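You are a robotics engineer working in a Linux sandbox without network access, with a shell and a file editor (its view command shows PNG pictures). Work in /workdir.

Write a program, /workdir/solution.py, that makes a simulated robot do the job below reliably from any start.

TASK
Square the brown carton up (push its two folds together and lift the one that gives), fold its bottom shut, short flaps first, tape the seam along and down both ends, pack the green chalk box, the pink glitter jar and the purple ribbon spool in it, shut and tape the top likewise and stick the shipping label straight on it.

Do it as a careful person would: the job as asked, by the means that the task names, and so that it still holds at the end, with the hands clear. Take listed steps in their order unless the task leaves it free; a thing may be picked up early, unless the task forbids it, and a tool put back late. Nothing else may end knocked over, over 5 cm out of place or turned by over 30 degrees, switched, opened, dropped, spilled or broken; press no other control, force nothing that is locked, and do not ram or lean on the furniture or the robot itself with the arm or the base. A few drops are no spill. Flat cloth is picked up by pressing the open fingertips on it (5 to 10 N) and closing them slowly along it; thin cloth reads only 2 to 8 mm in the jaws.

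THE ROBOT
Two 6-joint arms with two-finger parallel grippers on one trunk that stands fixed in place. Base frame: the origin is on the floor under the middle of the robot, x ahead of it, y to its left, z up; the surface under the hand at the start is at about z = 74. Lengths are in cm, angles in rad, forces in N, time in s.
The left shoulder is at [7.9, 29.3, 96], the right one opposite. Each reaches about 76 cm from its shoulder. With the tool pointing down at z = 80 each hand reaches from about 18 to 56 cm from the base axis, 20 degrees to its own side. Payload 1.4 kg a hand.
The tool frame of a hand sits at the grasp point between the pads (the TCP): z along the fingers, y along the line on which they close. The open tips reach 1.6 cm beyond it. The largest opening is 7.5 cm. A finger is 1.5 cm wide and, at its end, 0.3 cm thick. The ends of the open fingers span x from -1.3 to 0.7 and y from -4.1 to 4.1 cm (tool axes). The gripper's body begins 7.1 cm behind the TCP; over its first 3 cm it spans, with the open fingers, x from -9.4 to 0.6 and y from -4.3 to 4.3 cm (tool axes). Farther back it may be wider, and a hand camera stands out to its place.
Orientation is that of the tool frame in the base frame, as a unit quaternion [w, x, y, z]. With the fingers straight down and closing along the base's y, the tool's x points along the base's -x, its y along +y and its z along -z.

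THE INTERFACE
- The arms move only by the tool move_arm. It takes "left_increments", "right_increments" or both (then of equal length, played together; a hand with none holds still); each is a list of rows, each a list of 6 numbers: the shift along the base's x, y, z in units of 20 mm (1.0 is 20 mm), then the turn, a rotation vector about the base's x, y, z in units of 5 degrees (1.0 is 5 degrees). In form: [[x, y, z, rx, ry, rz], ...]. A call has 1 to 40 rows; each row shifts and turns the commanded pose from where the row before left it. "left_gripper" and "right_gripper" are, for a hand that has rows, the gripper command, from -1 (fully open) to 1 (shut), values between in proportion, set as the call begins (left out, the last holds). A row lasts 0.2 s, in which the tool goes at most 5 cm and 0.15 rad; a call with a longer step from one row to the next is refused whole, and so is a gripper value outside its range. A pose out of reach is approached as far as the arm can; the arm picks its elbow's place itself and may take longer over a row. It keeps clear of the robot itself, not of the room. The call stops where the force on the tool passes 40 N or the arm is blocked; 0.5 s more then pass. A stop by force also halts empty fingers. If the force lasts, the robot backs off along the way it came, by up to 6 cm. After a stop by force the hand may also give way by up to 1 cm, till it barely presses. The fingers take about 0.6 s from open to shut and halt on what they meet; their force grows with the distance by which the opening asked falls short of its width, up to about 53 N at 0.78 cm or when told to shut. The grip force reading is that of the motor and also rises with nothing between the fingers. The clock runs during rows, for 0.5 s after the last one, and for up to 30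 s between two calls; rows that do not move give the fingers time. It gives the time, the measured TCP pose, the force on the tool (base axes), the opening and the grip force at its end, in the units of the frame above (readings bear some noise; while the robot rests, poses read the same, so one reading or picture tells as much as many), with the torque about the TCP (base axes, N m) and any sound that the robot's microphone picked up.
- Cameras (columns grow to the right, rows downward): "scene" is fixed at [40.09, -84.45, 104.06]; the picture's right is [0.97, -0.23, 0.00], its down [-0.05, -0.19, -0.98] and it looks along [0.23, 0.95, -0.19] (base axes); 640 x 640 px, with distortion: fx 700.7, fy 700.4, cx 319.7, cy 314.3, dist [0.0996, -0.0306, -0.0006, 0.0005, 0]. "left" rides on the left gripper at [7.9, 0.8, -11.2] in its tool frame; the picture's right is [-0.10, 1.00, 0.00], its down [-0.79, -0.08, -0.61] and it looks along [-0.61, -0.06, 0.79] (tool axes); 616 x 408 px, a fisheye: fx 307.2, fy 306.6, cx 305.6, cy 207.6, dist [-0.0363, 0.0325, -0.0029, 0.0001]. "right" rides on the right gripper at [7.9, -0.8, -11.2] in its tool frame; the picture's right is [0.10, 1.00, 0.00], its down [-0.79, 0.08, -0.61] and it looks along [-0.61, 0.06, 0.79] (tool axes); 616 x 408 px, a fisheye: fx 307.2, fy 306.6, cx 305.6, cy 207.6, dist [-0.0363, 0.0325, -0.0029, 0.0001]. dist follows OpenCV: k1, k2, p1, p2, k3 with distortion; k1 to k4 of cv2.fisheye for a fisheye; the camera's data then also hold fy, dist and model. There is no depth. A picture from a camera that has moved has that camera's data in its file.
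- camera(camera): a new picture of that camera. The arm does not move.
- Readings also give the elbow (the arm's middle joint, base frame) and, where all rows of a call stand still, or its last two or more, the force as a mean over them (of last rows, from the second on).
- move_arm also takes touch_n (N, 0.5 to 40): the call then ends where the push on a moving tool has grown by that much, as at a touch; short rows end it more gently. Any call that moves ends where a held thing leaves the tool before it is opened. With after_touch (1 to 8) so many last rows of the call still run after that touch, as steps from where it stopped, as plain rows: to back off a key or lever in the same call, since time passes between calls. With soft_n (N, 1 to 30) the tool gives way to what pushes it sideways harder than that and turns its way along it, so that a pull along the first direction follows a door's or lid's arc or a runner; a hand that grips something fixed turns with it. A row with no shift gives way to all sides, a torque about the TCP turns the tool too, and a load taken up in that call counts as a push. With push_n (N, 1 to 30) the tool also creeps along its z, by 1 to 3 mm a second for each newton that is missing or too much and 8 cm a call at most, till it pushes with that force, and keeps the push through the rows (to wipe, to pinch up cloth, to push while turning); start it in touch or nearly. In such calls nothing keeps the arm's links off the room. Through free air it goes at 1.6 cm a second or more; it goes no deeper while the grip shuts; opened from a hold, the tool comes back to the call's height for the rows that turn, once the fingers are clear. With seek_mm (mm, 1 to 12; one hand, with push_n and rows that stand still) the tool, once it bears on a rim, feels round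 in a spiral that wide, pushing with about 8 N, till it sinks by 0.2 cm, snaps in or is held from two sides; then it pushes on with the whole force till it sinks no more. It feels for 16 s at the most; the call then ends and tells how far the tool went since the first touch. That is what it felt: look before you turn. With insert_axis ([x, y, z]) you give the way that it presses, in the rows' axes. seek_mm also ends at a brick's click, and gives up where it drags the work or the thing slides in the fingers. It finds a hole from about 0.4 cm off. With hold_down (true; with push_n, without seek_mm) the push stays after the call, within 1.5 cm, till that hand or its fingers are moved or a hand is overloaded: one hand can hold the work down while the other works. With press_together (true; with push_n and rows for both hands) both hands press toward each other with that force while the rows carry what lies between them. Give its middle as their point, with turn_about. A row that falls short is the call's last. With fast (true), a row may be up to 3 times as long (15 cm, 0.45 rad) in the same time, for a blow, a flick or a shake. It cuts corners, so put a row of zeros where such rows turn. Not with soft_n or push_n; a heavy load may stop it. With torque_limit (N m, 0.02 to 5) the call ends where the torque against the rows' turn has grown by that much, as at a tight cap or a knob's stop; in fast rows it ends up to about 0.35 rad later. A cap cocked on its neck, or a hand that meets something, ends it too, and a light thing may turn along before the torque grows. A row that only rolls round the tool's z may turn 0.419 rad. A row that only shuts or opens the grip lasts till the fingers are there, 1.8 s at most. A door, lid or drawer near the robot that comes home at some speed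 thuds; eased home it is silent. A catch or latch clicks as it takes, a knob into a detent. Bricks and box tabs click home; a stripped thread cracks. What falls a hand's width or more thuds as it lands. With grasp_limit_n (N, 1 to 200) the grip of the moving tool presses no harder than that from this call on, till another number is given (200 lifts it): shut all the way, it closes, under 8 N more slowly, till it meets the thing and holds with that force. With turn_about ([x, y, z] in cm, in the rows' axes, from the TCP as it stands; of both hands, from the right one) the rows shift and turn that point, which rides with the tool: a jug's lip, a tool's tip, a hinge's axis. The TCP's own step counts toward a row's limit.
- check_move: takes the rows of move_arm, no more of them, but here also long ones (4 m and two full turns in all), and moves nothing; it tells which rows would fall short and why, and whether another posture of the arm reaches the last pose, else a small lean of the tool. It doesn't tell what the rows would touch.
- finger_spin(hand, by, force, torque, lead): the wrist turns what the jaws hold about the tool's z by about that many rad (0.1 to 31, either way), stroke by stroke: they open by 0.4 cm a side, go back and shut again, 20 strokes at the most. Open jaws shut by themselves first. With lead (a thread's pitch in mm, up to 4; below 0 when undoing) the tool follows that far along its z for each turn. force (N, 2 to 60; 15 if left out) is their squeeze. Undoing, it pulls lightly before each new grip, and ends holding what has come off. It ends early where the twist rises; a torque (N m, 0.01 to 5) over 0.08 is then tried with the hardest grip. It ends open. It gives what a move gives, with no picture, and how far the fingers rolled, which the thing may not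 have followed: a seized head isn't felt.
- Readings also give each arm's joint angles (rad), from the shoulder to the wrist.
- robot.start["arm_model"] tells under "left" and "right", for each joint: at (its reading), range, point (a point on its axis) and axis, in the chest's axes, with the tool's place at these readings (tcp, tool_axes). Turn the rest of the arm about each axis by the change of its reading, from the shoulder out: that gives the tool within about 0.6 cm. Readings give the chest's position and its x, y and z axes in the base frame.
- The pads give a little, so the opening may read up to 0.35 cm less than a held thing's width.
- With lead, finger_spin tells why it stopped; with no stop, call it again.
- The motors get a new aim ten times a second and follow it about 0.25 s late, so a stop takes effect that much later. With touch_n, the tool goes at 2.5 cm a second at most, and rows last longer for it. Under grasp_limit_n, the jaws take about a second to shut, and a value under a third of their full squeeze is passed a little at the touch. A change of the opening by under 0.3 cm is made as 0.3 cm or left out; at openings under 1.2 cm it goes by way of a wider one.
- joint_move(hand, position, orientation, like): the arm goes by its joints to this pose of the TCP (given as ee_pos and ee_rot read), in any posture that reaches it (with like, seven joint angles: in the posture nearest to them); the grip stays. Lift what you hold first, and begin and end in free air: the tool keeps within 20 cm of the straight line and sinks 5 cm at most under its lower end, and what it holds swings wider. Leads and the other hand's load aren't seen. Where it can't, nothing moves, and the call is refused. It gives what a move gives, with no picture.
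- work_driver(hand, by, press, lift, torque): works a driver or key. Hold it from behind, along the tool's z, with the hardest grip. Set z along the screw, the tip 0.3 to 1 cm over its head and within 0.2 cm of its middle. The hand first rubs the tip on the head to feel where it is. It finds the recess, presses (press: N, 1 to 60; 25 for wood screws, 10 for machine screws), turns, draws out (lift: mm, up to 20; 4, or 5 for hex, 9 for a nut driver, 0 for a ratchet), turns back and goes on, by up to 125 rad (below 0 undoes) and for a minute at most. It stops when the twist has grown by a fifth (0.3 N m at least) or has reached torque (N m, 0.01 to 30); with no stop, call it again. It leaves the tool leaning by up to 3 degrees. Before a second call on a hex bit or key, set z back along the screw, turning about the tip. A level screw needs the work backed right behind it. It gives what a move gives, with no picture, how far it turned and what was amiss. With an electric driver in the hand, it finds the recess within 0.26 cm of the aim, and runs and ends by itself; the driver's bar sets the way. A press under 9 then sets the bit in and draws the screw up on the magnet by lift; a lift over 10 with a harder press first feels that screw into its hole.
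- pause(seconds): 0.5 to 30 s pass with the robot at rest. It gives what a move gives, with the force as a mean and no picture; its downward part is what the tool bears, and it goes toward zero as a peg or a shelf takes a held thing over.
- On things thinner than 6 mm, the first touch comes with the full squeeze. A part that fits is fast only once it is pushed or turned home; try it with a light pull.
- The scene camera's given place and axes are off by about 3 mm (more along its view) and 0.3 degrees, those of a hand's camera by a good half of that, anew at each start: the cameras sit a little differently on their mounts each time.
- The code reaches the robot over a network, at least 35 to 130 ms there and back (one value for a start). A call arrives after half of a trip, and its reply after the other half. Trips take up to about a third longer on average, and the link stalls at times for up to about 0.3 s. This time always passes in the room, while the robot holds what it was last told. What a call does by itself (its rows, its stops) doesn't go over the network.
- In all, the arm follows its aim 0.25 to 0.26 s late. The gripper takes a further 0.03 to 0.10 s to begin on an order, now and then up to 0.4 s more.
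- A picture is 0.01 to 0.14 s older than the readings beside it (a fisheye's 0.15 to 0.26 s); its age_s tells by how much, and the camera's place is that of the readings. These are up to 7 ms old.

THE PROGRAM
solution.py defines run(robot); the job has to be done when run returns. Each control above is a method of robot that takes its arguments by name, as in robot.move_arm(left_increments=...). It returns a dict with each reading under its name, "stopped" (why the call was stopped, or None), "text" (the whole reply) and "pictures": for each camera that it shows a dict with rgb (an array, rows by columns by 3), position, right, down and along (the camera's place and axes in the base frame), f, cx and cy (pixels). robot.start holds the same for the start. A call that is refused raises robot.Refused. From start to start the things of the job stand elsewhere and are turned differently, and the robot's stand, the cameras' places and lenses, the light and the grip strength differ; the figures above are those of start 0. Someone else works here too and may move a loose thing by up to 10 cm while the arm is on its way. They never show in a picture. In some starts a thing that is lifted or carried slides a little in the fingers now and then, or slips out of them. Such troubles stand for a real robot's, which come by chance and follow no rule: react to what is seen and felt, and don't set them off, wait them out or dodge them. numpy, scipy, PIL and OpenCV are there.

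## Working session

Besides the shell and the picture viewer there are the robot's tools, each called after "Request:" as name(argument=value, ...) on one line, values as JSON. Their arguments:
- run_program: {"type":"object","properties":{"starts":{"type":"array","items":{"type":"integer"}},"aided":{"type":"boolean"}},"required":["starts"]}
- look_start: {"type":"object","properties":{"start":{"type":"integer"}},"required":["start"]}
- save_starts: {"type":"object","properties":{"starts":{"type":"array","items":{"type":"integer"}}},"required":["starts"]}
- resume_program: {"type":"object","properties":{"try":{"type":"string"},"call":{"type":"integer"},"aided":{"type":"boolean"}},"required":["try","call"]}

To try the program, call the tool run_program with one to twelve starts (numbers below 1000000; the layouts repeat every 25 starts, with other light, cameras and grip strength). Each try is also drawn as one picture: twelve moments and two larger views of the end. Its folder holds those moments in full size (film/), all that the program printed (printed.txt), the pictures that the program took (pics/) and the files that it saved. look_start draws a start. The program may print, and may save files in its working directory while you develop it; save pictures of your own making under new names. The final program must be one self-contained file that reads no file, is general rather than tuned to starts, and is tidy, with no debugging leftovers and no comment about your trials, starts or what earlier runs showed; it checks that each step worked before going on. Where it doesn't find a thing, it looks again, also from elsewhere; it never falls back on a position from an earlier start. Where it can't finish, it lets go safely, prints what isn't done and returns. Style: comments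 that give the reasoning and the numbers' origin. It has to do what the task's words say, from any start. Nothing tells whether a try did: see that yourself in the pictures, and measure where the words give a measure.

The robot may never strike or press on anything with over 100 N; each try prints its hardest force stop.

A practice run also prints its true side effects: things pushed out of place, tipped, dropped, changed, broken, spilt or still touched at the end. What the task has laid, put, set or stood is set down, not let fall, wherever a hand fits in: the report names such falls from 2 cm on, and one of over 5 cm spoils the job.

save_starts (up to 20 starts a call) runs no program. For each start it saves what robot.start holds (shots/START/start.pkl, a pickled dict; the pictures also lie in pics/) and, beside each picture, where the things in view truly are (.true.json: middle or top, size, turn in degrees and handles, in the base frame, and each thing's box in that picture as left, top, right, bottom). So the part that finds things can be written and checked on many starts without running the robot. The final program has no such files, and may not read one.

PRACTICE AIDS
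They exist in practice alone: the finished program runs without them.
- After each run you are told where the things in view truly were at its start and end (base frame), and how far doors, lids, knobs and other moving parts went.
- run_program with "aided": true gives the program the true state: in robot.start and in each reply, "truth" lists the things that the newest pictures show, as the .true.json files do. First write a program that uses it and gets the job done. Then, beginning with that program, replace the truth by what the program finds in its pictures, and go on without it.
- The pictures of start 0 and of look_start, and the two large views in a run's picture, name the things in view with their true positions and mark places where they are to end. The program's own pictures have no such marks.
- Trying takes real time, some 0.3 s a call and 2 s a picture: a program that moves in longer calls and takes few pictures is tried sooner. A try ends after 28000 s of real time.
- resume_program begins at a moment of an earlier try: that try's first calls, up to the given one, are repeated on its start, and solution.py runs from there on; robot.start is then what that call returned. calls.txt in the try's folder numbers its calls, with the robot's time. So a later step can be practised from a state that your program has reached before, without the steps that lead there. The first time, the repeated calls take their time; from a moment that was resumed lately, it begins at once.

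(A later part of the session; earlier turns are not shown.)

```bash
cd /workdir; cat src/35_carton.py src/38_square.py src/40_box.py
```

```text
# ---------------------------------------------------------------- the squared carton
# Its place is a frame on the table under its middle: x along the seams and toward the left
# arm, y toward the robot. Its working end faces up, or, while it lies, the robot.

HALF = vec(10.35, 7.33, 5.28)  # half of the shut carton's outer size
FLAP = 7.0
CREASE = 5.1  # from the middle to the long flaps' creases; the short ones' are 0.4 nearer
OPEN_HALF = CREASE + FLAP


class Carton:
    def __init__(self, place):
        self.place, self.lying, self.shear = place, True, 0.0
        self.flaps = np.zeros(4)  # at the working end: left, right, near, far; 0 is open, 90 shut
        self.sealed = False  # whether the other end is taped

    def middle(self):
        return self.place + Z * (HALF[1] * cosd(self.shear) if self.lying else HALF[2] if self.sealed else OPEN_HALF)

    def lid(self):
        """The frame level with the creases of the upper long flaps."""
        return self.middle() + CREASE * Z

    def top(self):
        """The frame on the upper face of the shut flaps."""
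        return self.middle() + HALF[2] * Z

    def parts(self):
        body = self.middle() @ Pose(R=rot(X, -90 * self.lying))
        along, across, sheets = 10.3 * X, 7.3 * vec(sind(self.shear), cosd(self.shear), 0), []
        for out, side, crease, angle in zip((along, -along, across, -across), (across, across, along, along),
                                            (4.7, 4.7, CREASE, CREASE), self.flaps):
            sheets.append([out + g * side + z * Z for g in (1, -1) for z in (CREASE, -CREASE)])
            for end, angle in ((1, angle), (-1, 90 * self.sealed)):
                flap = FLAP * (end * Z * cosd(angle) - unit(out) * sind(angle))
                sheets.append([out + g * (side - 0.65 * unit(side)) + end * crease * Z + t * flap for g in (1, -1) for t in (0, 1)])
        return [(body(sheet), "card") for sheet in sheets]

    def block(self):
        corners = self.place.inv()(np.vstack([sheet for sheet, _ in self.parts()]))
        return self.place @ Pose((corners.max(0) + corners.min(0)) / 2), np.ptp(corners, axis=0) / 2

    def fit(self, views):
        """Corrects place, shear and flaps to the carton's outline in the views. Returns how well it fits."""
        def model(x, y, yaw, shear):
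            self.place, self.shear = flat(x, y, yaw), shear
            return self.parts()

        def with_flap(k, angle):
            self.flaps[k] = angle
            # A flap that is seen against card only keeps the angle it is meant to have.
            return sum(patch.evidence(self.parts()) for patch in patches) - 3 * abs(angle - meant[k])

        patches, meant = patches_of(views, self.middle().p, 25), self.flaps.copy()
        numbers, _ = fit(patches, model, [(*numbers_of(self.place), self.shear)], vec(3, 3, 10, 8))
        model(*numbers)
        for k in range(4):
            self.flaps[k] = max(range(-20, 101, 5), key=lambda angle: with_flap(k, angle))
        numbers, quality = fit(patches, model, [numbers], vec(0.7, 0.7, 3, 3))
        model(*numbers)
        return quality


def see_carton(rig, carton, sides=SIDES):
    """Measures the carton from the fixed camera and from each hand; returns the pictures."""
    rig.room["carton"] = carton.block()
    hands = [outlooks(rig, side, carton.middle().p, (37, 45), (35, 55), ["carton"]) for side in sides]
    views, meant = [], dict(vars(carton))
    for _ in range(3):
        views = [view for hand in hands for view in islice(hand, 1)] + [rig.look("scene")] + views[:len(sides)]
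        vars(carton).update(meant, flaps=meant["flaps"].copy())
        quality = carton.fit(views)
        compare(rig, carton, quality, views)  # DEV
        if quality > 0.72:
            rig.room["carton"] = carton.block()
            return views
    raise Trouble("the carton does not look as it should")


def confirm(rig, carton):
    """With the hands about to touch it: makes sure that nobody has moved the carton meanwhile."""
    seen, patches = copy(carton), patches_of([rig.look("scene")], carton.middle().p, 25)

    def model(x, y, yaw):
        seen.place = flat(x, y, yaw)
        return seen.parts()

    if patches:
        numbers, quality = fit(patches, model, [numbers_of(carton.place)], vec(3, 3, 10))
        note("  confirm", numbers - numbers_of(carton.place), quality, agreement(patches, carton.parts()))  # DEV
        if quality > agreement(patches, carton.parts()) + 0.12:
            raise Trouble("the carton has been moved")


# ---------------------------------------------------------------- squaring

def measure_flat(rig):
    """The flat carton's place, to a millimetre or two, from its outline in both hands' pictures."""
    carton = rig.things["flat carton"]
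    views = [view for side in SIDES for view in islice(outlooks(rig, side, carton.p, (32, 40, 48), through=["flat carton"]), 1)]
    if not recognise(rig, views + [rig.look("scene")], "flat carton"):
        find(rig, "flat carton", "right")
    carton = rig.things["flat carton"]
    matches = [(view, match) for view in views if (match := match_flat(view, carton))]
    if matches:
        def misses(numbers):
            return np.concatenate([((view.project(flat(*numbers)(points)) - pixels) * normals).sum(1) for view, (points, pixels, normals) in matches])

        put(rig, "flat carton", flat(*least_squares(misses, numbers_of(carton)).x))
    showflat(rig, len(matches))  # DEV
    return rig.things["flat carton"]


def drag_flat(rig, goal):
    """Presses the open fingertips on the flat carton and slides it to goal. Two tips 8 cm apart
    grip it better than the table does, also against turning."""
    def choose(carton):
        grips = [tip_at(vec(x, y, 0.6), aslant(bearing, lean)) for x, y in ((0, 0), (4, 0), (-4, 0), (0, 4), (0, -4))
                 for bearing in range(0, 360, 30) for lean in (-15, 0, 15)]
        way = [carton.toward(goal, t) for t in (0, 0.5, 1)]
        return max(grips, key=lambda grip: min(ease(rig, "right", [pose @ grip for pose in way], ignore=("flat carton", "table")), 2)
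                   - 0.1 * np.linalg.norm(grip(TIP)[:2]))

    park(rig, "left")
    carton, grip = close_in(rig, "right", "flat carton", choose, 7.5, hover=10)
    rig.go("right", carton @ grip + 3 * Z)
    rig.go("right", carton @ grip, speed=0.8)
    rig.play({"right": [carton @ grip] * 3}, pushes={"right": -5 * Z})
    rig.go("right", *[carton.toward(goal, t) @ grip for t in (0.25, 0.5, 0.75, 1)], speed=1.0, spin=0.06, rest=2)
    rig.play({"right": [goal @ grip] * 2}, pushes={"right": NO_PUSH})
    rise(rig, "right", 7)
    put(rig, "flat carton", goal)


FOLD = 17.35  # from the flat carton's middle to the middle of a fingertip that touches a fold


def fold_tool(side, x, z):
    """Fingertips at a fold, in the flat carton's frame: the hand slants away from the carton, one
    finger above the other, so that the raised fold lodges between their tips."""
    g = SIDES[side]
    return tip_at(vec(x, 0, z), rot(Z, 10 * g) @ axes(vec(-g, 0, -1), x=Y))


def rising_fold(angle, x=-FOLD, z=0.0):
    """The right hand where the raised fold is when the short walls (14 cm) stand at that angle."""
    return fold_tool("right", x + 14 * (1 - cosd(angle)), z + 14 * sind(angle))


def square_up(rig):
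    """The left hand backs the low fold; the right pushes the other toward it and lifts it. Returns
    the carton as it should then lie."""
    flat_carton = rig.things["flat carton"]
    u = flat_carton.R[:, 0]

    def both(x, z, **options):
        rig.play({side: rig.line(side, flat_carton @ fold_tool(side, x[side], z[side]), speed=0.4) for side in SIDES}, **options)

    def tips():
        return {side: flat_carton.inv()(rig.where(side)(TIP)) for side in SIDES}

    def arc(first, last, force, sink, backed=True):
        angles = np.linspace(first, last, int(abs(last - first) / 4) + 2)[1:]
        path = [flat_carton @ rising_fold(a, x["right"] + (a > 90), floor["right"] - sink) for a in angles]
        rig.play({"right": path, "left": [rig.aim("left")]}, pushes={"right": force, "left": backed * (-(force @ u) * u - Z)})
        st(rig, f"arc {last}"); angles_(rig)  # DEV

    x = {side: g * (FOLD + 0.9) for side, g in SIDES.items()}
    for side, gap in (("left", 0), ("right", 0.7)):
        travel(rig, side, flat_carton @ fold_tool(side, x[side], 5), gap=gap)
    both(x, dict.fromkeys(SIDES, 2.0))
    rig.settle(*SIDES)
    if not alike(refine([rig.look("scene")], "flat carton", [flat_carton])[0], flat_carton, 2.0, 8):
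        raise Trouble("the flat carton has been moved")
    # The table gives the tips' true height; the right one then slides the carton against the left.
    both(x, dict.fromkeys(SIDES, -0.8))
    floor = {side: tip[2] for side, tip in tips().items()}
    st(rig, "table"); note(tips())  # DEV
    x["left"] = tips()["left"][0]
    x["right"] = x["left"] - 2 * FOLD + 0.6
    both(x, {"left": floor["left"] - 0.5, "right": floor["right"] - 0.3})
    st(rig, "touch"); note(tips())  # DEV
    x = {side: tip[0] for side, tip in tips().items()}
    # The folds give from about 12 N on, and need 10 N till the walls stand at 40 degrees.
    both(x, {side: floor[side] - 0.5 for side in SIDES}, pushes={side: -16 * (g * u + 0.1 * Z) for side, g in SIDES.items()}, rest=4)
    st(rig, "push"); note(tips())  # DEV
    for first, last, force in ((0, 10, 16), (10, 22, 15), (22, 40, 10), (40, 60, 4), (60, 90, 2)):
        arc(first, last, force * unit(u * (20 + 14 * cosd(last)) - Z * 14 * sind(last)), 0.5 + min(1, last / 60))
        if np.linalg.norm(rig.lag("right")) > 4.5:
            raise Trouble("the carton did not open")
    # Creases spring back by two fifths, so the walls are bent on to 135 degrees and held there.
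    # For that the right fingers straddle the fold and press down, and the left hand makes way.
    rig.go("right", flat_carton @ rising_fold(90, x["right"] + 1, floor["right"] + 0.3), gap=3.5, speed=0.5, rest=1)
    arc(90, 91, u - 8 * Z, 0.9)
    arc(91, 102, u - 10 * Z, 0.9)
    rig.go("left", rig.aim("left") + (4 * u + Z), push=NO_PUSH)
    rig.go("left", rig.aim("left") + (4 * u + 9 * Z))
    arc(102, 124, -7 * Z, 0.9, backed=False)
    rig.robot.pause(seconds=15)
    arc(124, 85, NO_PUSH, 0.9, backed=False)
    rig.shift("right", 4 * Z - 4 * u)
    del rig.room["flat carton"]
    return Carton(flat_carton @ Pose((x["left"] - 10.6, 0, 0)))


# ---------------------------------------------------------------- moving the carton

def pinch(pitch, splay, flip):
    """Tool pose, about the lying carton's middle, that pinches the upper long flap halfway along,
    the fingers pitch degrees off the flap's plane and splay degrees off the crease."""
    lean = vec(0, -cosd(pitch), -sind(pitch))
    return Pose(vec(0, CREASE, 7.15) - 3.5 * lean, axes(X * cosd(splay) + lean * sind(splay), y=flip * np.cross(lean, X)))


def standing_way(rig, lying, place):
    """How a hand takes the lying carton by a bottom flap and stands it on its top flaps at place:
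    the side and the tool's poses, or None. No wrist can turn all of the quarter turn, so the flap
    bends a little at the start, and at the end the carton tips over its edge by itself."""
    stood = place @ Pose(R=rot(X, 90)) + OPEN_HALF * Z
    corners = np.array([(0, y, z) for y in (-OPEN_HALF, OPEN_HALF) for z in (-HALF[1], HALF[1])])

    def tilted(angle):
        return stood.turned(rot(place.R[:, 0], angle - 90), place(HALF[1] * Y))

    def fits(side, pose):
        return rig.margin(side, pose) > 0.06 and to_block(arm_balls(side, inverse(side, pose)[0], hand_balls(6))[:-8], *FIXED["stand"]) > 1.5

    options = []
    for side, *grasp in (("left", 130, 1), ("left", 135, 1), ("left", 120, 1), ("right", 55, -1), ("right", 85, -1), ("right", 105, -1)):
        low = next((p for p in range(20, 50, 3) if all(fits(side, lying @ pinch(p, *grasp) + (back * lying.R[:, 1] - 1.8 * Z)) for back in (0, 7))), 0)
        high = next((p for p in range(90, 60, -2) if fits(side, tilted(p) @ pinch(0, *grasp) + 4 * Z)
                     and fits(side, stood @ pinch(p - 90, *grasp) + 4 * Z)), 0)
        if low and high:
            options.append((2 * high - low, low, high, side, grasp))
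    for _, low, high, side, grasp in sorted(options, reverse=True):
        first, level, lift = lying @ pinch(low, *grasp), (0.6 - 3.5 * sind(low)) * Z, []
        for t in np.linspace(0, 1, 21)[1:]:
            pose = lying.toward(tilted(high), t)
            pose += (TABLE + 4.0 * min(1, 2 * t) - pose(corners)[:, 2].min()) * Z
            lift.append(pose @ pinch(low * max(0, 1 - 1.5 * t) ** 1.5, *grasp))
        if all(rig.margin(side, pose) > 0.02 for pose in lift):
            note("  stand", low, high, side, grasp)  # DEV
            return side, [first + (7 * lying.R[:, 1] + level), first + level, first + Z, *lift,
                          tilted(high) @ pinch(0, *grasp), stood @ pinch(high - 90, *grasp)]
    return None


def stand_up(rig, carton, place):
    way = standing_way(rig, carton.middle(), place)
    if not way:
        raise Trouble("no hand can stand the carton up")
    side, (before, around, shut, *lift, on_edge, stood) = way
    park(rig, OTHER[side])
    travel(rig, side, before, gap=6.0)
    confirm(rig, carton)
    rig.go(side, around, speed=1.2)
    rig.go(side, shut, speed=0.6, gap=0, rest=1)
    st(rig, 'shut', side)  # DEV
    rig.play({side: lift})
    carton.place, carton.lying = place, False
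    rig.go(side, on_edge, stood, speed=0.7)
    rig.grip(side, 4)
    rig.shift(side, 6 * Z - 4 * rig.aim(side).R[:, 2], speed=1)


def flap_grips():
    return [Pose((x, 7.15, -2.3), aslant(bearing, lean)) for x in (-4, 0, 4) for bearing in (0, 180) for lean in range(-20, 21, 10)]


def carry_carton(rig, carton, goal):
    """Pinches the near long flap of the open carton and takes the carton to goal, its far edge
    just trailing on the table."""
    rim = Pose((carton.lid().p[2] + FLAP - TABLE) * Z)
    way = [carton.place.toward(goal, t) @ rim for t in np.linspace(0, 1, 16)]
    grip = max(flap_grips(), key=lambda grip: ease(rig, "right", [pose @ grip for pose in way[::5]], 5, ["carton"]))
    park(rig, "left")
    travel(rig, "right", eased(rig, "right", way[0] @ grip + 6 * Z), gap=5.0)
    confirm(rig, carton)
    rig.go("right", way[0] @ grip, speed=1.2)
    rig.grip("right", 0)
    carton.place = goal
    rig.play({"right": [pose @ grip + 0.8 * Z for pose in way] + [way[-1] @ grip]})
    rig.grip("right", 4.0)
    rise(rig, "right", 6)


def pivot_grip(side, out=0.0):
    """Tool pose, about a point of an end wall, that touches it with one corner of one fingertip."""
    splay, pitch, roll, tip = {"left": (40, 90, 225, (-1.3, 2.3, 1.6)), "right": (72, 30, 30, (0.7, -2.3, 1.6))}[side]
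    inward = -SIDES[side] * X
    fingers = inward * cosd(splay) - (Y * cosd(pitch) + Z * sind(pitch)) * sind(splay)
    return tip_at(-(HALF[0] + out) * inward, axes(fingers, x=inward) @ rot(Z, roll), vec(*tip))


def turning_way(carton, goal):
    """Where the line between the two pivots is as the carton is taken, lifted and set down at goal.
    The pivots lie 4 cm to the robot's side of its middle, so that its weight turns it."""
    hold, foot = (vec(4.0, 0.3), -HALF[[2, 1]]) if carton.lying else (vec(4.5, -0.5), -vec(HALF[1], OPEN_HALF))
    first = carton.middle() @ Pose((0, *hold))
    high = TABLE + np.hypot(*(hold - foot)) + 1.2
    last = goal @ Pose((0, -hold[1], hold[0] - foot[0] - 0.3))
    return first, first + (high - first.p[2]) * Z, last + (high - last.p[2]) * Z, last


def quarter_turn(rig, carton, goal):
    """Lifts the carton between two fingertips set on its end walls: it swings a quarter turn,
    top away from the robot, and is set down so. Two fingers a side would bind and slip."""
    first, high, over, last = turning_way(carton, goal)

    def carry(pose, speed, squeeze=8.0, rest=0):
        ends = {side: pose @ pivot_grip(side, -0.3) for side in SIDES}
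        count = int(np.linalg.norm(ends["left"].p - rig.aim("left").p) / speed) + 3
        rig.play({side: [rig.aim(side).toward(ends[side], (k + 1) / count) for k in range(count)] for side in SIDES},
                 pushes={side: -g * squeeze * pose.R[:, 0] for side, g in SIDES.items()}, rest=rest)
        showbox(rig, 'z %.1f' % pose.p[2])  # DEV

    for side in SIDES:
        travel(rig, side, first @ pivot_grip(side, 3), gap=4.0)
    confirm(rig, carton)
    carry(first, 0.5, 0)
    carry(first, 0.5)
    carry(high, 0.4, rest=4)
    if not carton.lying:
        carton.flaps, carton.sealed = np.zeros(4), True
    carton.place, carton.lying = goal, not carton.lying
    carry(over, 0.8)
    carry(last, 0.4)
    carry(last, 0.5, 0)
    rig.play({side: rig.line(side, last @ pivot_grip(side, 3), speed=0.7) for side in SIDES})
```

```bash
cd /workdir; cat src/50_flaps.py src/60_tape.py src/70_pack.py src/75_label.py
```

```text
# ---------------------------------------------------------------- flaps
# Tool poses are in the carton's lid frame.

def short_flap_tool(side, angle):
    """The tool on a short flap at that angle, 5.4 cm from its crease, and the way it pushes.
    The pads touch, as they grip; the fingers' flanks would slide."""
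    inward = -SIDES[side] * X
    along, normal = inward * sind(angle) + Z * cosd(angle), inward * cosd(angle) - Z * sind(angle)
    point = -10.17 * inward - 0.4 * Z + 5.4 * along - 0.2 * normal
    if side == "left":
        return tip_at(point, aslant(0, np.interp(angle, (0, 45, 105, 150), (85, 50, 45, 25)))), normal
    return tip_at(point, aslant(95, np.interp(angle, (90, 150), (25, 22))), vec(0.2, -1.75, 1.6)), normal


def fold_short(rig, carton):
    """Both hands fold both short flaps at once, so that their pushes on the light carton cancel.
    Bent to 150 degrees and held, they spring back to about level."""
    lid = carton.lid()

    def at(side, angle, out=0.0, up=0.0):
        return lid @ (short_flap_tool(side, angle)[0] + vec(SIDES[side] * out, 0, up))

    for side, gap in (("left", 3.0), ("right", 3.5)):
        travel(rig, side, at(side, 0, 1.2, 4), gap=gap)
    confirm(rig, carton)
    rig.play({side: rig.line(side, at(side, 0, 1.2), at(side, 0), speed=0.8) for side in SIDES})
    now, forces = 0, dict.fromkeys(SIDES, 3.0)
    for goal in (9, 25, 45, 70, 105, 150):
        normals = {side: lid.R @ short_flap_tool(side, goal)[1] for side in SIDES}
        for _ in range(3):
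            angles = np.linspace(now, goal, max(3, int((goal - now) / 5)) + 1)[1:]
            rig.play({side: [at(side, angle) for angle in angles] for side in SIDES},
                     pushes={side: forces[side] * normals[side] for side in SIDES})
            # A hand that lags pushes harder: the arm yields 1 cm to 1.2 N across the fingers.
            now, behind = goal, {side: -rig.lag(side) @ normals[side] for side in SIDES}
            for side in SIDES:
                forces[side] = np.clip(forces[side] + np.clip(1.2 * behind[side], -1.5, 2), 1, 10)
            showbox(rig, f'{goal} behind {f1(behind.values())} F {f1(forces.values())}')  # DEV
            if max(behind.values()) < 1.2:
                break
    carton.flaps[:2] = 90
    rig.robot.pause(seconds=8)
    rig.play({side: [at(side, angle) for angle in np.linspace(142, 85, 8)] for side in SIDES}, pushes=dict.fromkeys(SIDES, NO_PUSH))
    rig.play({side: rig.line(side, rig.aim(side) + (3 * Z - 5 * rig.aim(side).R[:, 2])) for side in SIDES})


def long_flap_tool(g, angle, back=0.0):
    """The left hand pinching the left upper corner of a long flap (g = 1: the near one)."""
    along = -g * Y * sind(angle) + Z * cosd(angle)
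    fingers = -X * cosd(17) - along * sind(17)
    return Pose(vec(9.0, 7.15 * g, 0) + 5.4 * along - back * fingers, axes(fingers, x=-along))


def crease_long(rig, carton, g):
    """Rolls a long flap in; it springs back to 40 degrees. A pinch turns it by torque alone,
    where a push from the side would slide the light carton away."""
    k = 2 if g > 0 else 3
    lid, first = carton.lid() @ Pose((7.3 * g * sind(carton.shear), 0, 0)), np.clip(carton.flaps[k], -10, 20)

    def through(*angles):
        return {"left": [lid @ long_flap_tool(g, angle) for angle in np.linspace(*angles)]}

    park(rig, "right")
    travel(rig, "left", lid @ long_flap_tool(g, first, 5), gap=5.0)
    confirm(rig, carton)
    rig.go("left", lid @ long_flap_tool(g, first), speed=1.0)
    rig.grip("left", 0)
    st(rig, 'shut', 'left')  # DEV
    rig.play(through(first, first, 2), pushes={"left": -5 * Z})
    rig.play(through(first, 76, 20), rest=12)
    showbox(rig)  # DEV
    carton.flaps[k] = 40
    rig.play(through(72, 46, 7), pushes={"left": NO_PUSH})
    rig.grip("left", 3.0)
    rig.go("left", lid @ long_flap_tool(g, 46, 5), speed=1.2)


EDGE = vec(0.5, 0, 1.6)  # the fingertips' straight edge, which touches when the hand leans its way


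def holding_tool(z):
    return tip_at(vec(4, 0, z), aslant(0, 40), EDGE)


def hold_shut(rig, carton):
    """Presses both creased long flaps down with the left hand's fingers, one on each."""
    lid = carton.lid()
    travel(rig, "left", lid @ holding_tool(8), gap=7.5)
    confirm(rig, carton)
    rig.go("left", lid @ holding_tool(3.5), speed=0.7)
    rig.go("left", lid @ holding_tool(2), speed=0.4, gap=5.5, push=-4 * Z)
    rig.go("left", lid @ holding_tool(0.2), speed=0.4, gap=4.5, push=-10 * Z)
    st(rig, 'down', 'left'); showbox(rig)  # DEV
    if (rig.where("left")(EDGE) - lid.p)[2] > 1.6:
        raise Trouble("the long flaps do not go down")


# ---------------------------------------------------------------- the tape gun
# Frame: origin on the table under the pressure roller as the gun lies on its side plate,
# x from the handle to the head, y toward the blade and the roll.

ROLLER, MIDPLANE = 1.2, 2.9  # the roller's radius; the height of the gun's middle plane
GUN_WEIGHT, GUN_MIDDLE = 3.5, vec(-12, 5, MIDPLANE)
GUN_BALLS = np.array([(0, 0, z, 1.4) for z in (-1.6, 0, 1.6)] + [(-3, 1.5, z, 1.8) for z in (-1.2, 1.2)]
                     + [(-10.5 + 2.8 * cosd(t), 6.2 + 2.8 * sind(t), 0, 2.9) for t in range(0, 360, 45)]
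                     + [(x, 3.35, 0, 1.9) for x in np.arange(-28.5, -14, 2.5)]) + (0, 0, MIDPLANE, 0)


def on_handle(x, camera_to_head):
    return Pose((x, 3.35, MIDPLANE - 0.4), axes(vec(sind(10), 0, -cosd(10)), y=-Y if camera_to_head else Y))


# Only the second grip lets the wrist lead the gun along the seam, and only the first reaches it at home.
CARRY_GRIP, WORK_GRIP = on_handle(-23, False), on_handle(-19, True)


def burden(rig, grip):
    """Tells the right arm that it bears the gun in this grip, or (None) nothing."""
    arm = rig.arms["right"]
    arm.weight, arm.held, arm.push_at = 0.0, np.zeros((0, 4)), TIP
    arm.holds = grip and ("gun", grip)
    if grip:
        arm.weight, arm.weight_at = GUN_WEIGHT, grip.inv()(GUN_MIDDLE)
        arm.held, arm.push_at = placed(grip.inv(), GUN_BALLS), grip.inv()(MIDPLANE * Z)


def take_gun(rig, grip):
    find(rig, "gun", "right")
    gun, _ = close_in(rig, "right", "gun", lambda gun: grip, 6.0, hover=7)
    rig.go("right", gun @ grip + 3 * Z)
    rig.settle("right")
    rig.go("right", gun @ grip, speed=0.7)
    rig.grip("right", 0, grasp_limit_n=200)
    st(rig, 'gun', 'right')  # DEV
    if abs(rig.gap("right") - 2.2) > 0.4:
        raise Trouble("missed the gun's handle")
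    burden(rig, grip)
    del rig.room["gun"]
    rig.shift("right", 5 * Z, speed=1.0)
    showgun(rig, grip)  # DEV


def lay_gun(rig, place):
    grip = rig.arms["right"].holds[1]
    travel(rig, "right", place @ grip + 4 * Z, speed=2.2)
    rig.settle("right")
    showgun(rig, grip)  # DEV
    rig.go("right", place @ grip, speed=0.6)
    burden(rig, None)
    rig.grip("right", 6.0)
    put(rig, "gun", place)
    rise(rig, "right", 7)


def move_gun(rig, place):
    for _ in range(3):
        if alike(rig.things["gun"], place, 2.5, 8):
            return
        take_gun(rig, CARRY_GRIP)
        lay_gun(rig, place)
        find(rig, "gun", "right")
    raise Trouble("the gun does not come to lie where it should")


def gun_tool(x, z, lean):
    """The tool, in the carton's top frame, with the roller at (x, z) and the handle leaning lean
    degrees the way it goes."""
    along, toward_blade = vec(-sind(lean), 0, -cosd(lean)), vec(-cosd(lean), 0, sind(lean))
    return Pose((x, 0, z), np.column_stack([along, toward_blade, np.cross(along, toward_blade)])) @ Pose(-MIDPLANE * Z) @ WORK_GRIP


AT_WALL = HALF[0] + ROLLER
TAIL = -4.1  # where the strip ends on each end wall: short of the other seam's strip
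BRACE = tip_at(vec(2, -5.6, 0), aslant(-50, 60), EDGE)  # beside the gun's way, on the far flap


def tape_seam(rig, carton):
    """Rolls one strip up the right end, along the seam and down the left end, where the blade cuts
    it. The left hand holds the flaps down, then the carton against the roller's push."""
    top, arm = carton.top(), rig.arms["right"]

    def roll(x, z, lean, ahead, down, speed=0.5, rest=0):
        rig.go("right", top @ gun_tool(x, z, lean), speed=speed, spin=0.05, push=top.R @ vec(ahead, 0, -down), rest=rest)
        at = top.inv()(rig.where("right")(arm.push_at))
        note(f'#{rig.robot.n}', f1((x, z, lean, ahead, down)), 'at', f1(at), 'box', f1((top.inv() @ true_box(rig)).p))  # DEV
        return at

    travel(rig, "right", top @ gun_tool(-15, TAIL, -10), speed=2.2)
    hold_shut(rig, carton)
    rig.settle("right", point=arm.push_at)
    showgun(rig, WORK_GRIP)  # DEV
    # The tape takes from about 2.5 N on.
    roll(-AT_WALL, TAIL, -10, 0, 0)
    roll(-AT_WALL, TAIL, -10, 3.5, 0, rest=2)
    roll(-AT_WALL, -0.9, -10, 3.5, 0)
    for z in np.arange(-0.5, 2.5, 0.4):
        x = roll(-AT_WALL, z, -10, 3.5, 0)[0]
        if x > -HALF[0]:
            break
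    # Over the edge the roller springs forward; it goes on from where it has got to.
    arm.aim, arm.push = top @ gun_tool(x, ROLLER, -10), -4.5 * Z
    roll(-4, ROLLER, -10, 0.3, 5)
    carton.flaps[:] = 90
    rig.play({"left": [rig.aim("left")] * 2}, pushes={"left": NO_PUSH})
    rig.go("left", rig.aim("left") + (3 * Z + 2 * top.R[:, 0]), speed=1)
    rig.go("left", top @ BRACE + 3 * Z, top @ BRACE + 1.5 * Z, gap=0)
    rig.go("left", top @ BRACE, speed=0.5)
    rig.play({"left": [top @ BRACE] * 3}, pushes={"left": -10 * Z})
    roll(2, ROLLER, 20, 0.3, 5)
    roll(9.5, ROLLER, 55, 0.3, 5)
    for x in np.arange(10.2, 14, 0.6):
        if roll(x, ROLLER, 55, 0.3, 5)[2] < 0.3:
            break
    arm.aim, arm.push = top @ gun_tool(AT_WALL, -0.4, 55), NO_PUSH
    roll(AT_WALL, -1.0, 55, -3.5, 0, speed=0.2)
    roll(AT_WALL, TAIL, 55, -3.5, 0.3)
    # Raising the handle by some 20 degrees brings the blade onto the tape.
    roll(AT_WALL, TAIL, 27, -3.5, 0)
    roll(AT_WALL, TAIL, 27, 0, 0)
    roll(AT_WALL + 3, TAIL, 27, 0, 0)
    roll(AT_WALL + 4, 3, 27, 0, 0, speed=1)
    rig.play({"left": [rig.aim("left")] * 2}, pushes={"left": NO_PUSH})
    rig.shift("left", 5 * Z)
    rig.room["carton"] = carton.block()


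# ---------------------------------------------------------------- the things to pack
# Frame of each: origin under its middle, x along its length.

PACKING_LEANS, MOVING_LEANS = (-20, -10), (-20, -30, -10, 5, 20, 35, 48)


def packed(x, y, z, bearing, sideways, endways):
    return Pose((x, y, z), exp(np.radians([sideways, endways, 0])) @ rot(Z, bearing) @ DOWN)


# Where the tool lets each go, in the carton's frame. The hand with its camera is longer than the
# carton, so it leans away from the camera, which then clears the flaps.
PACKED = {"chalk box": packed(-6, 0, 5.0, 0, 0, 22), "glitter jar": packed(3.3, -1.5, 6.2, 178, -14, -15),
          "ribbon spool": packed(6.5, 0, 5.5, 180, 0, -24)}


def item_grip(name, bearing, lean):
    """Tool pose, in a thing's frame, whose fingertips reach 1.5 cm down its sides. The chalk box
    is taken near one end, so that the rest of it lies under the palm."""
    along = 2.0 * cosd(bearing) * (name == "chalk box")
    return Pose((along, 0, ITEMS[name][2] - 1.5), aslant(bearing, lean)) @ Pose((0.3, 0, -1.6 + abs(lean) / 90))


def grip_ease(rig, side, name, tool):
    if rig.margin(side, tool) < 0.02:
        return -1.0
    return min(1.5, ease(rig, side, [tool, eased(rig, side, tool + 6 * Z)], ignore=(name, "table")))


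def handiest(rig, side, name, pose, leans):
    """The ease of the best grip on a thing at pose, and that grip."""
    best = (-9, None)
    for k, lean in enumerate(leans):
        for bearing in range(0, 360, 180 if name == "chalk box" else 20):
            grip = item_grip(name, bearing, lean)
            best = max(best, (grip_ease(rig, side, name, pose @ grip) - 0.05 * k, grip), key=lambda option: option[0])
        if best[0] > 1.2:
            break
    return best


def holding(rig, side, name):
    return -0.7 < rig.gap(side) - ITEMS[name][1] < 0.4


def take_item(rig, side, name, leans):
    def choose(pose):
        score, grip = handiest(rig, side, name, pose, leans)
        if score < 0.1:
            raise Trouble(f"the {name} is out of reach")
        return grip

    park(rig, OTHER[side])
    item, grip = close_in(rig, side, name, choose, 7.5)
    rig.go(side, item @ grip + 2.5 * Z)
    rig.settle(side)
    rig.go(side, item @ grip, speed=0.6)
    rig.grip(side, 0, grasp_limit_n=20)  # thirty times their weight, and short of denting them
    st(rig, name, side); showitem(rig, name, side)  # DEV
    if not holding(rig, side, name):
        raise Trouble(f"missed the {name}")
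    del rig.room[name]
    arm = rig.arms[side]
    arm.holds = name, grip
    arm.held = placed(grip.inv(), np.array([(x * (ITEMS[name][0] - 4.6), 0, 1.5, 3.0) for x in (-0.5, 0.5)]))
    rise(rig, side, 6)
    return grip


def let_go(rig, side, height):
    arm = rig.arms[side]
    name = arm.holds[0]
    if not holding(rig, side, name):
        raise Trouble(f"lost the {name}")
    rig.grip(side, ITEMS[name][1] + 0.9, grasp_limit_n=200)
    arm.holds, arm.held = None, np.zeros((0, 4))
    rise(rig, side, height, speed=1.2)


def set_down(rig, side, place):
    name, grip = rig.arms[side].holds
    travel(rig, side, eased(rig, side, place @ grip + 5 * Z))
    rig.go(side, place @ grip + 2 * Z)
    rig.settle(side)
    rig.go(side, place @ grip + -0.2 * Z, speed=0.5)
    let_go(rig, side, 6)
    put(rig, name, place)


def packing_way(rig, name, place):
    return [eased(rig, "left", place @ PACKED[name] + h * Z) for h in (18, 14, 11, 8, 5, 2, 0)]


def pack_item(rig, name, carton):
    take_item(rig, "left", name, PACKING_LEANS)
    way = packing_way(rig, name, carton.place)
    travel(rig, "left", way[0])
    confirm(rig, carton)
    rig.go("left", way[1])
    rig.settle("left")
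    rig.go("left", *way[2:], speed=0.8)
    st(rig, 'in', 'left'); showbox(rig); showitem(rig, name)  # DEV
    let_go(rig, "left", 16)
    showitem(rig, name)  # DEV
    del rig.things[name]


# ---------------------------------------------------------------- the label

def label_tool(x, y, z, way):
    """The left hand with the label's near end flat between its pads, pointing along x (way = 1) or against it."""
    return tip_at(vec(x, y, z), axes(vec(way * cosd(15), 0, -sind(15)), y=Z))


def thumb(x, z):
    return tip_at(vec(x, LABEL_Y, z), aslant(150, 30), EDGE)


LABEL_Y = 3.5  # beside the seam, as on the leaflet
LABEL_GRIP = label_tool(-3.2, 0, 7.5, 1)  # on the end that stands out over the feeder's peeling edge


def take_label(rig):
    park(rig, "right")
    tool = find(rig, "feeder", "left") @ LABEL_GRIP
    travel(rig, "left", tool + -5 * tool.R[:, 2], gap=2.5)
    rig.settle("left")
    rig.go("left", tool, speed=0.8, rest=2)
    rig.grip("left", 0)
    st(rig, 'label', 'left'); showlabel(rig, rig.things["feeder"])  # DEV
    rig.go("left", *[tool + rig.things["feeder"].R @ by for by in (vec(-4, 0, 1.5), vec(-9, 0, 5.5))], speed=0.5)
    arm = rig.arms["left"]
    arm.holds, arm.held = ("label", None), np.array([(0, -1, 4, 3.5), (0, -2.5, 7, 3.5)])


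def stick_label(rig, carton):
    """Lays the label's hanging end on the carton, pins it with the right hand, lets go of the other
    end and dabs it down: wiping would drag the carton along."""
    top = carton.top()

    def dab(x, stay=False):
        travel(rig, "right", top @ thumb(x, 3), gap=3.0)
        rig.go("right", top @ thumb(x, 0), speed=0.6)
        rig.play({"right": [top @ thumb(x, 0)] * 3}, pushes={"right": -6 * Z}, rest=2)
        if not stay:
            lift()

    def lift():
        rig.play({"right": [rig.aim("right")] * 2}, pushes={"right": NO_PUSH})
        rig.shift("right", 3 * Z, speed=0.7)

    y = LABEL_Y - 0.3
    travel(rig, "left", top @ label_tool(2.8, y, 7, -1))
    rig.settle("left")
    dump_views('label.pkl', list(islice(outlooks(rig, "right", top(vec(-1, y, 4)), (26, 33), (20, 40), ["carton"]), 1)) + [rig.look('scene'), rig.look('left')], top=top, tool=rig.where('left'), truth=rig.robot.ever); showlabel(rig, top)  # DEV
    confirm(rig, carton)
    rig.go("left", top @ label_tool(2.8, y, 3.5, -1), top @ label_tool(3.1, y, 1.2, -1), speed=0.45, rest=2)
    showlabel(rig, top)  # DEV
    rig.arms["left"].holds, rig.arms["left"].held = None, np.zeros((0, 4))
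    dab(-3.5, stay=True)
    rig.grip("left", 1.5)
    rig.go("left", top @ label_tool(8, y, 2, -1), speed=0.5)
    rig.go("left", top @ label_tool(11, y, 8, -1))
    lift()
    park(rig, "left")
    for x in (0, 3.5):
        dab(x)
    showlabel(rig, top)  # DEV
```

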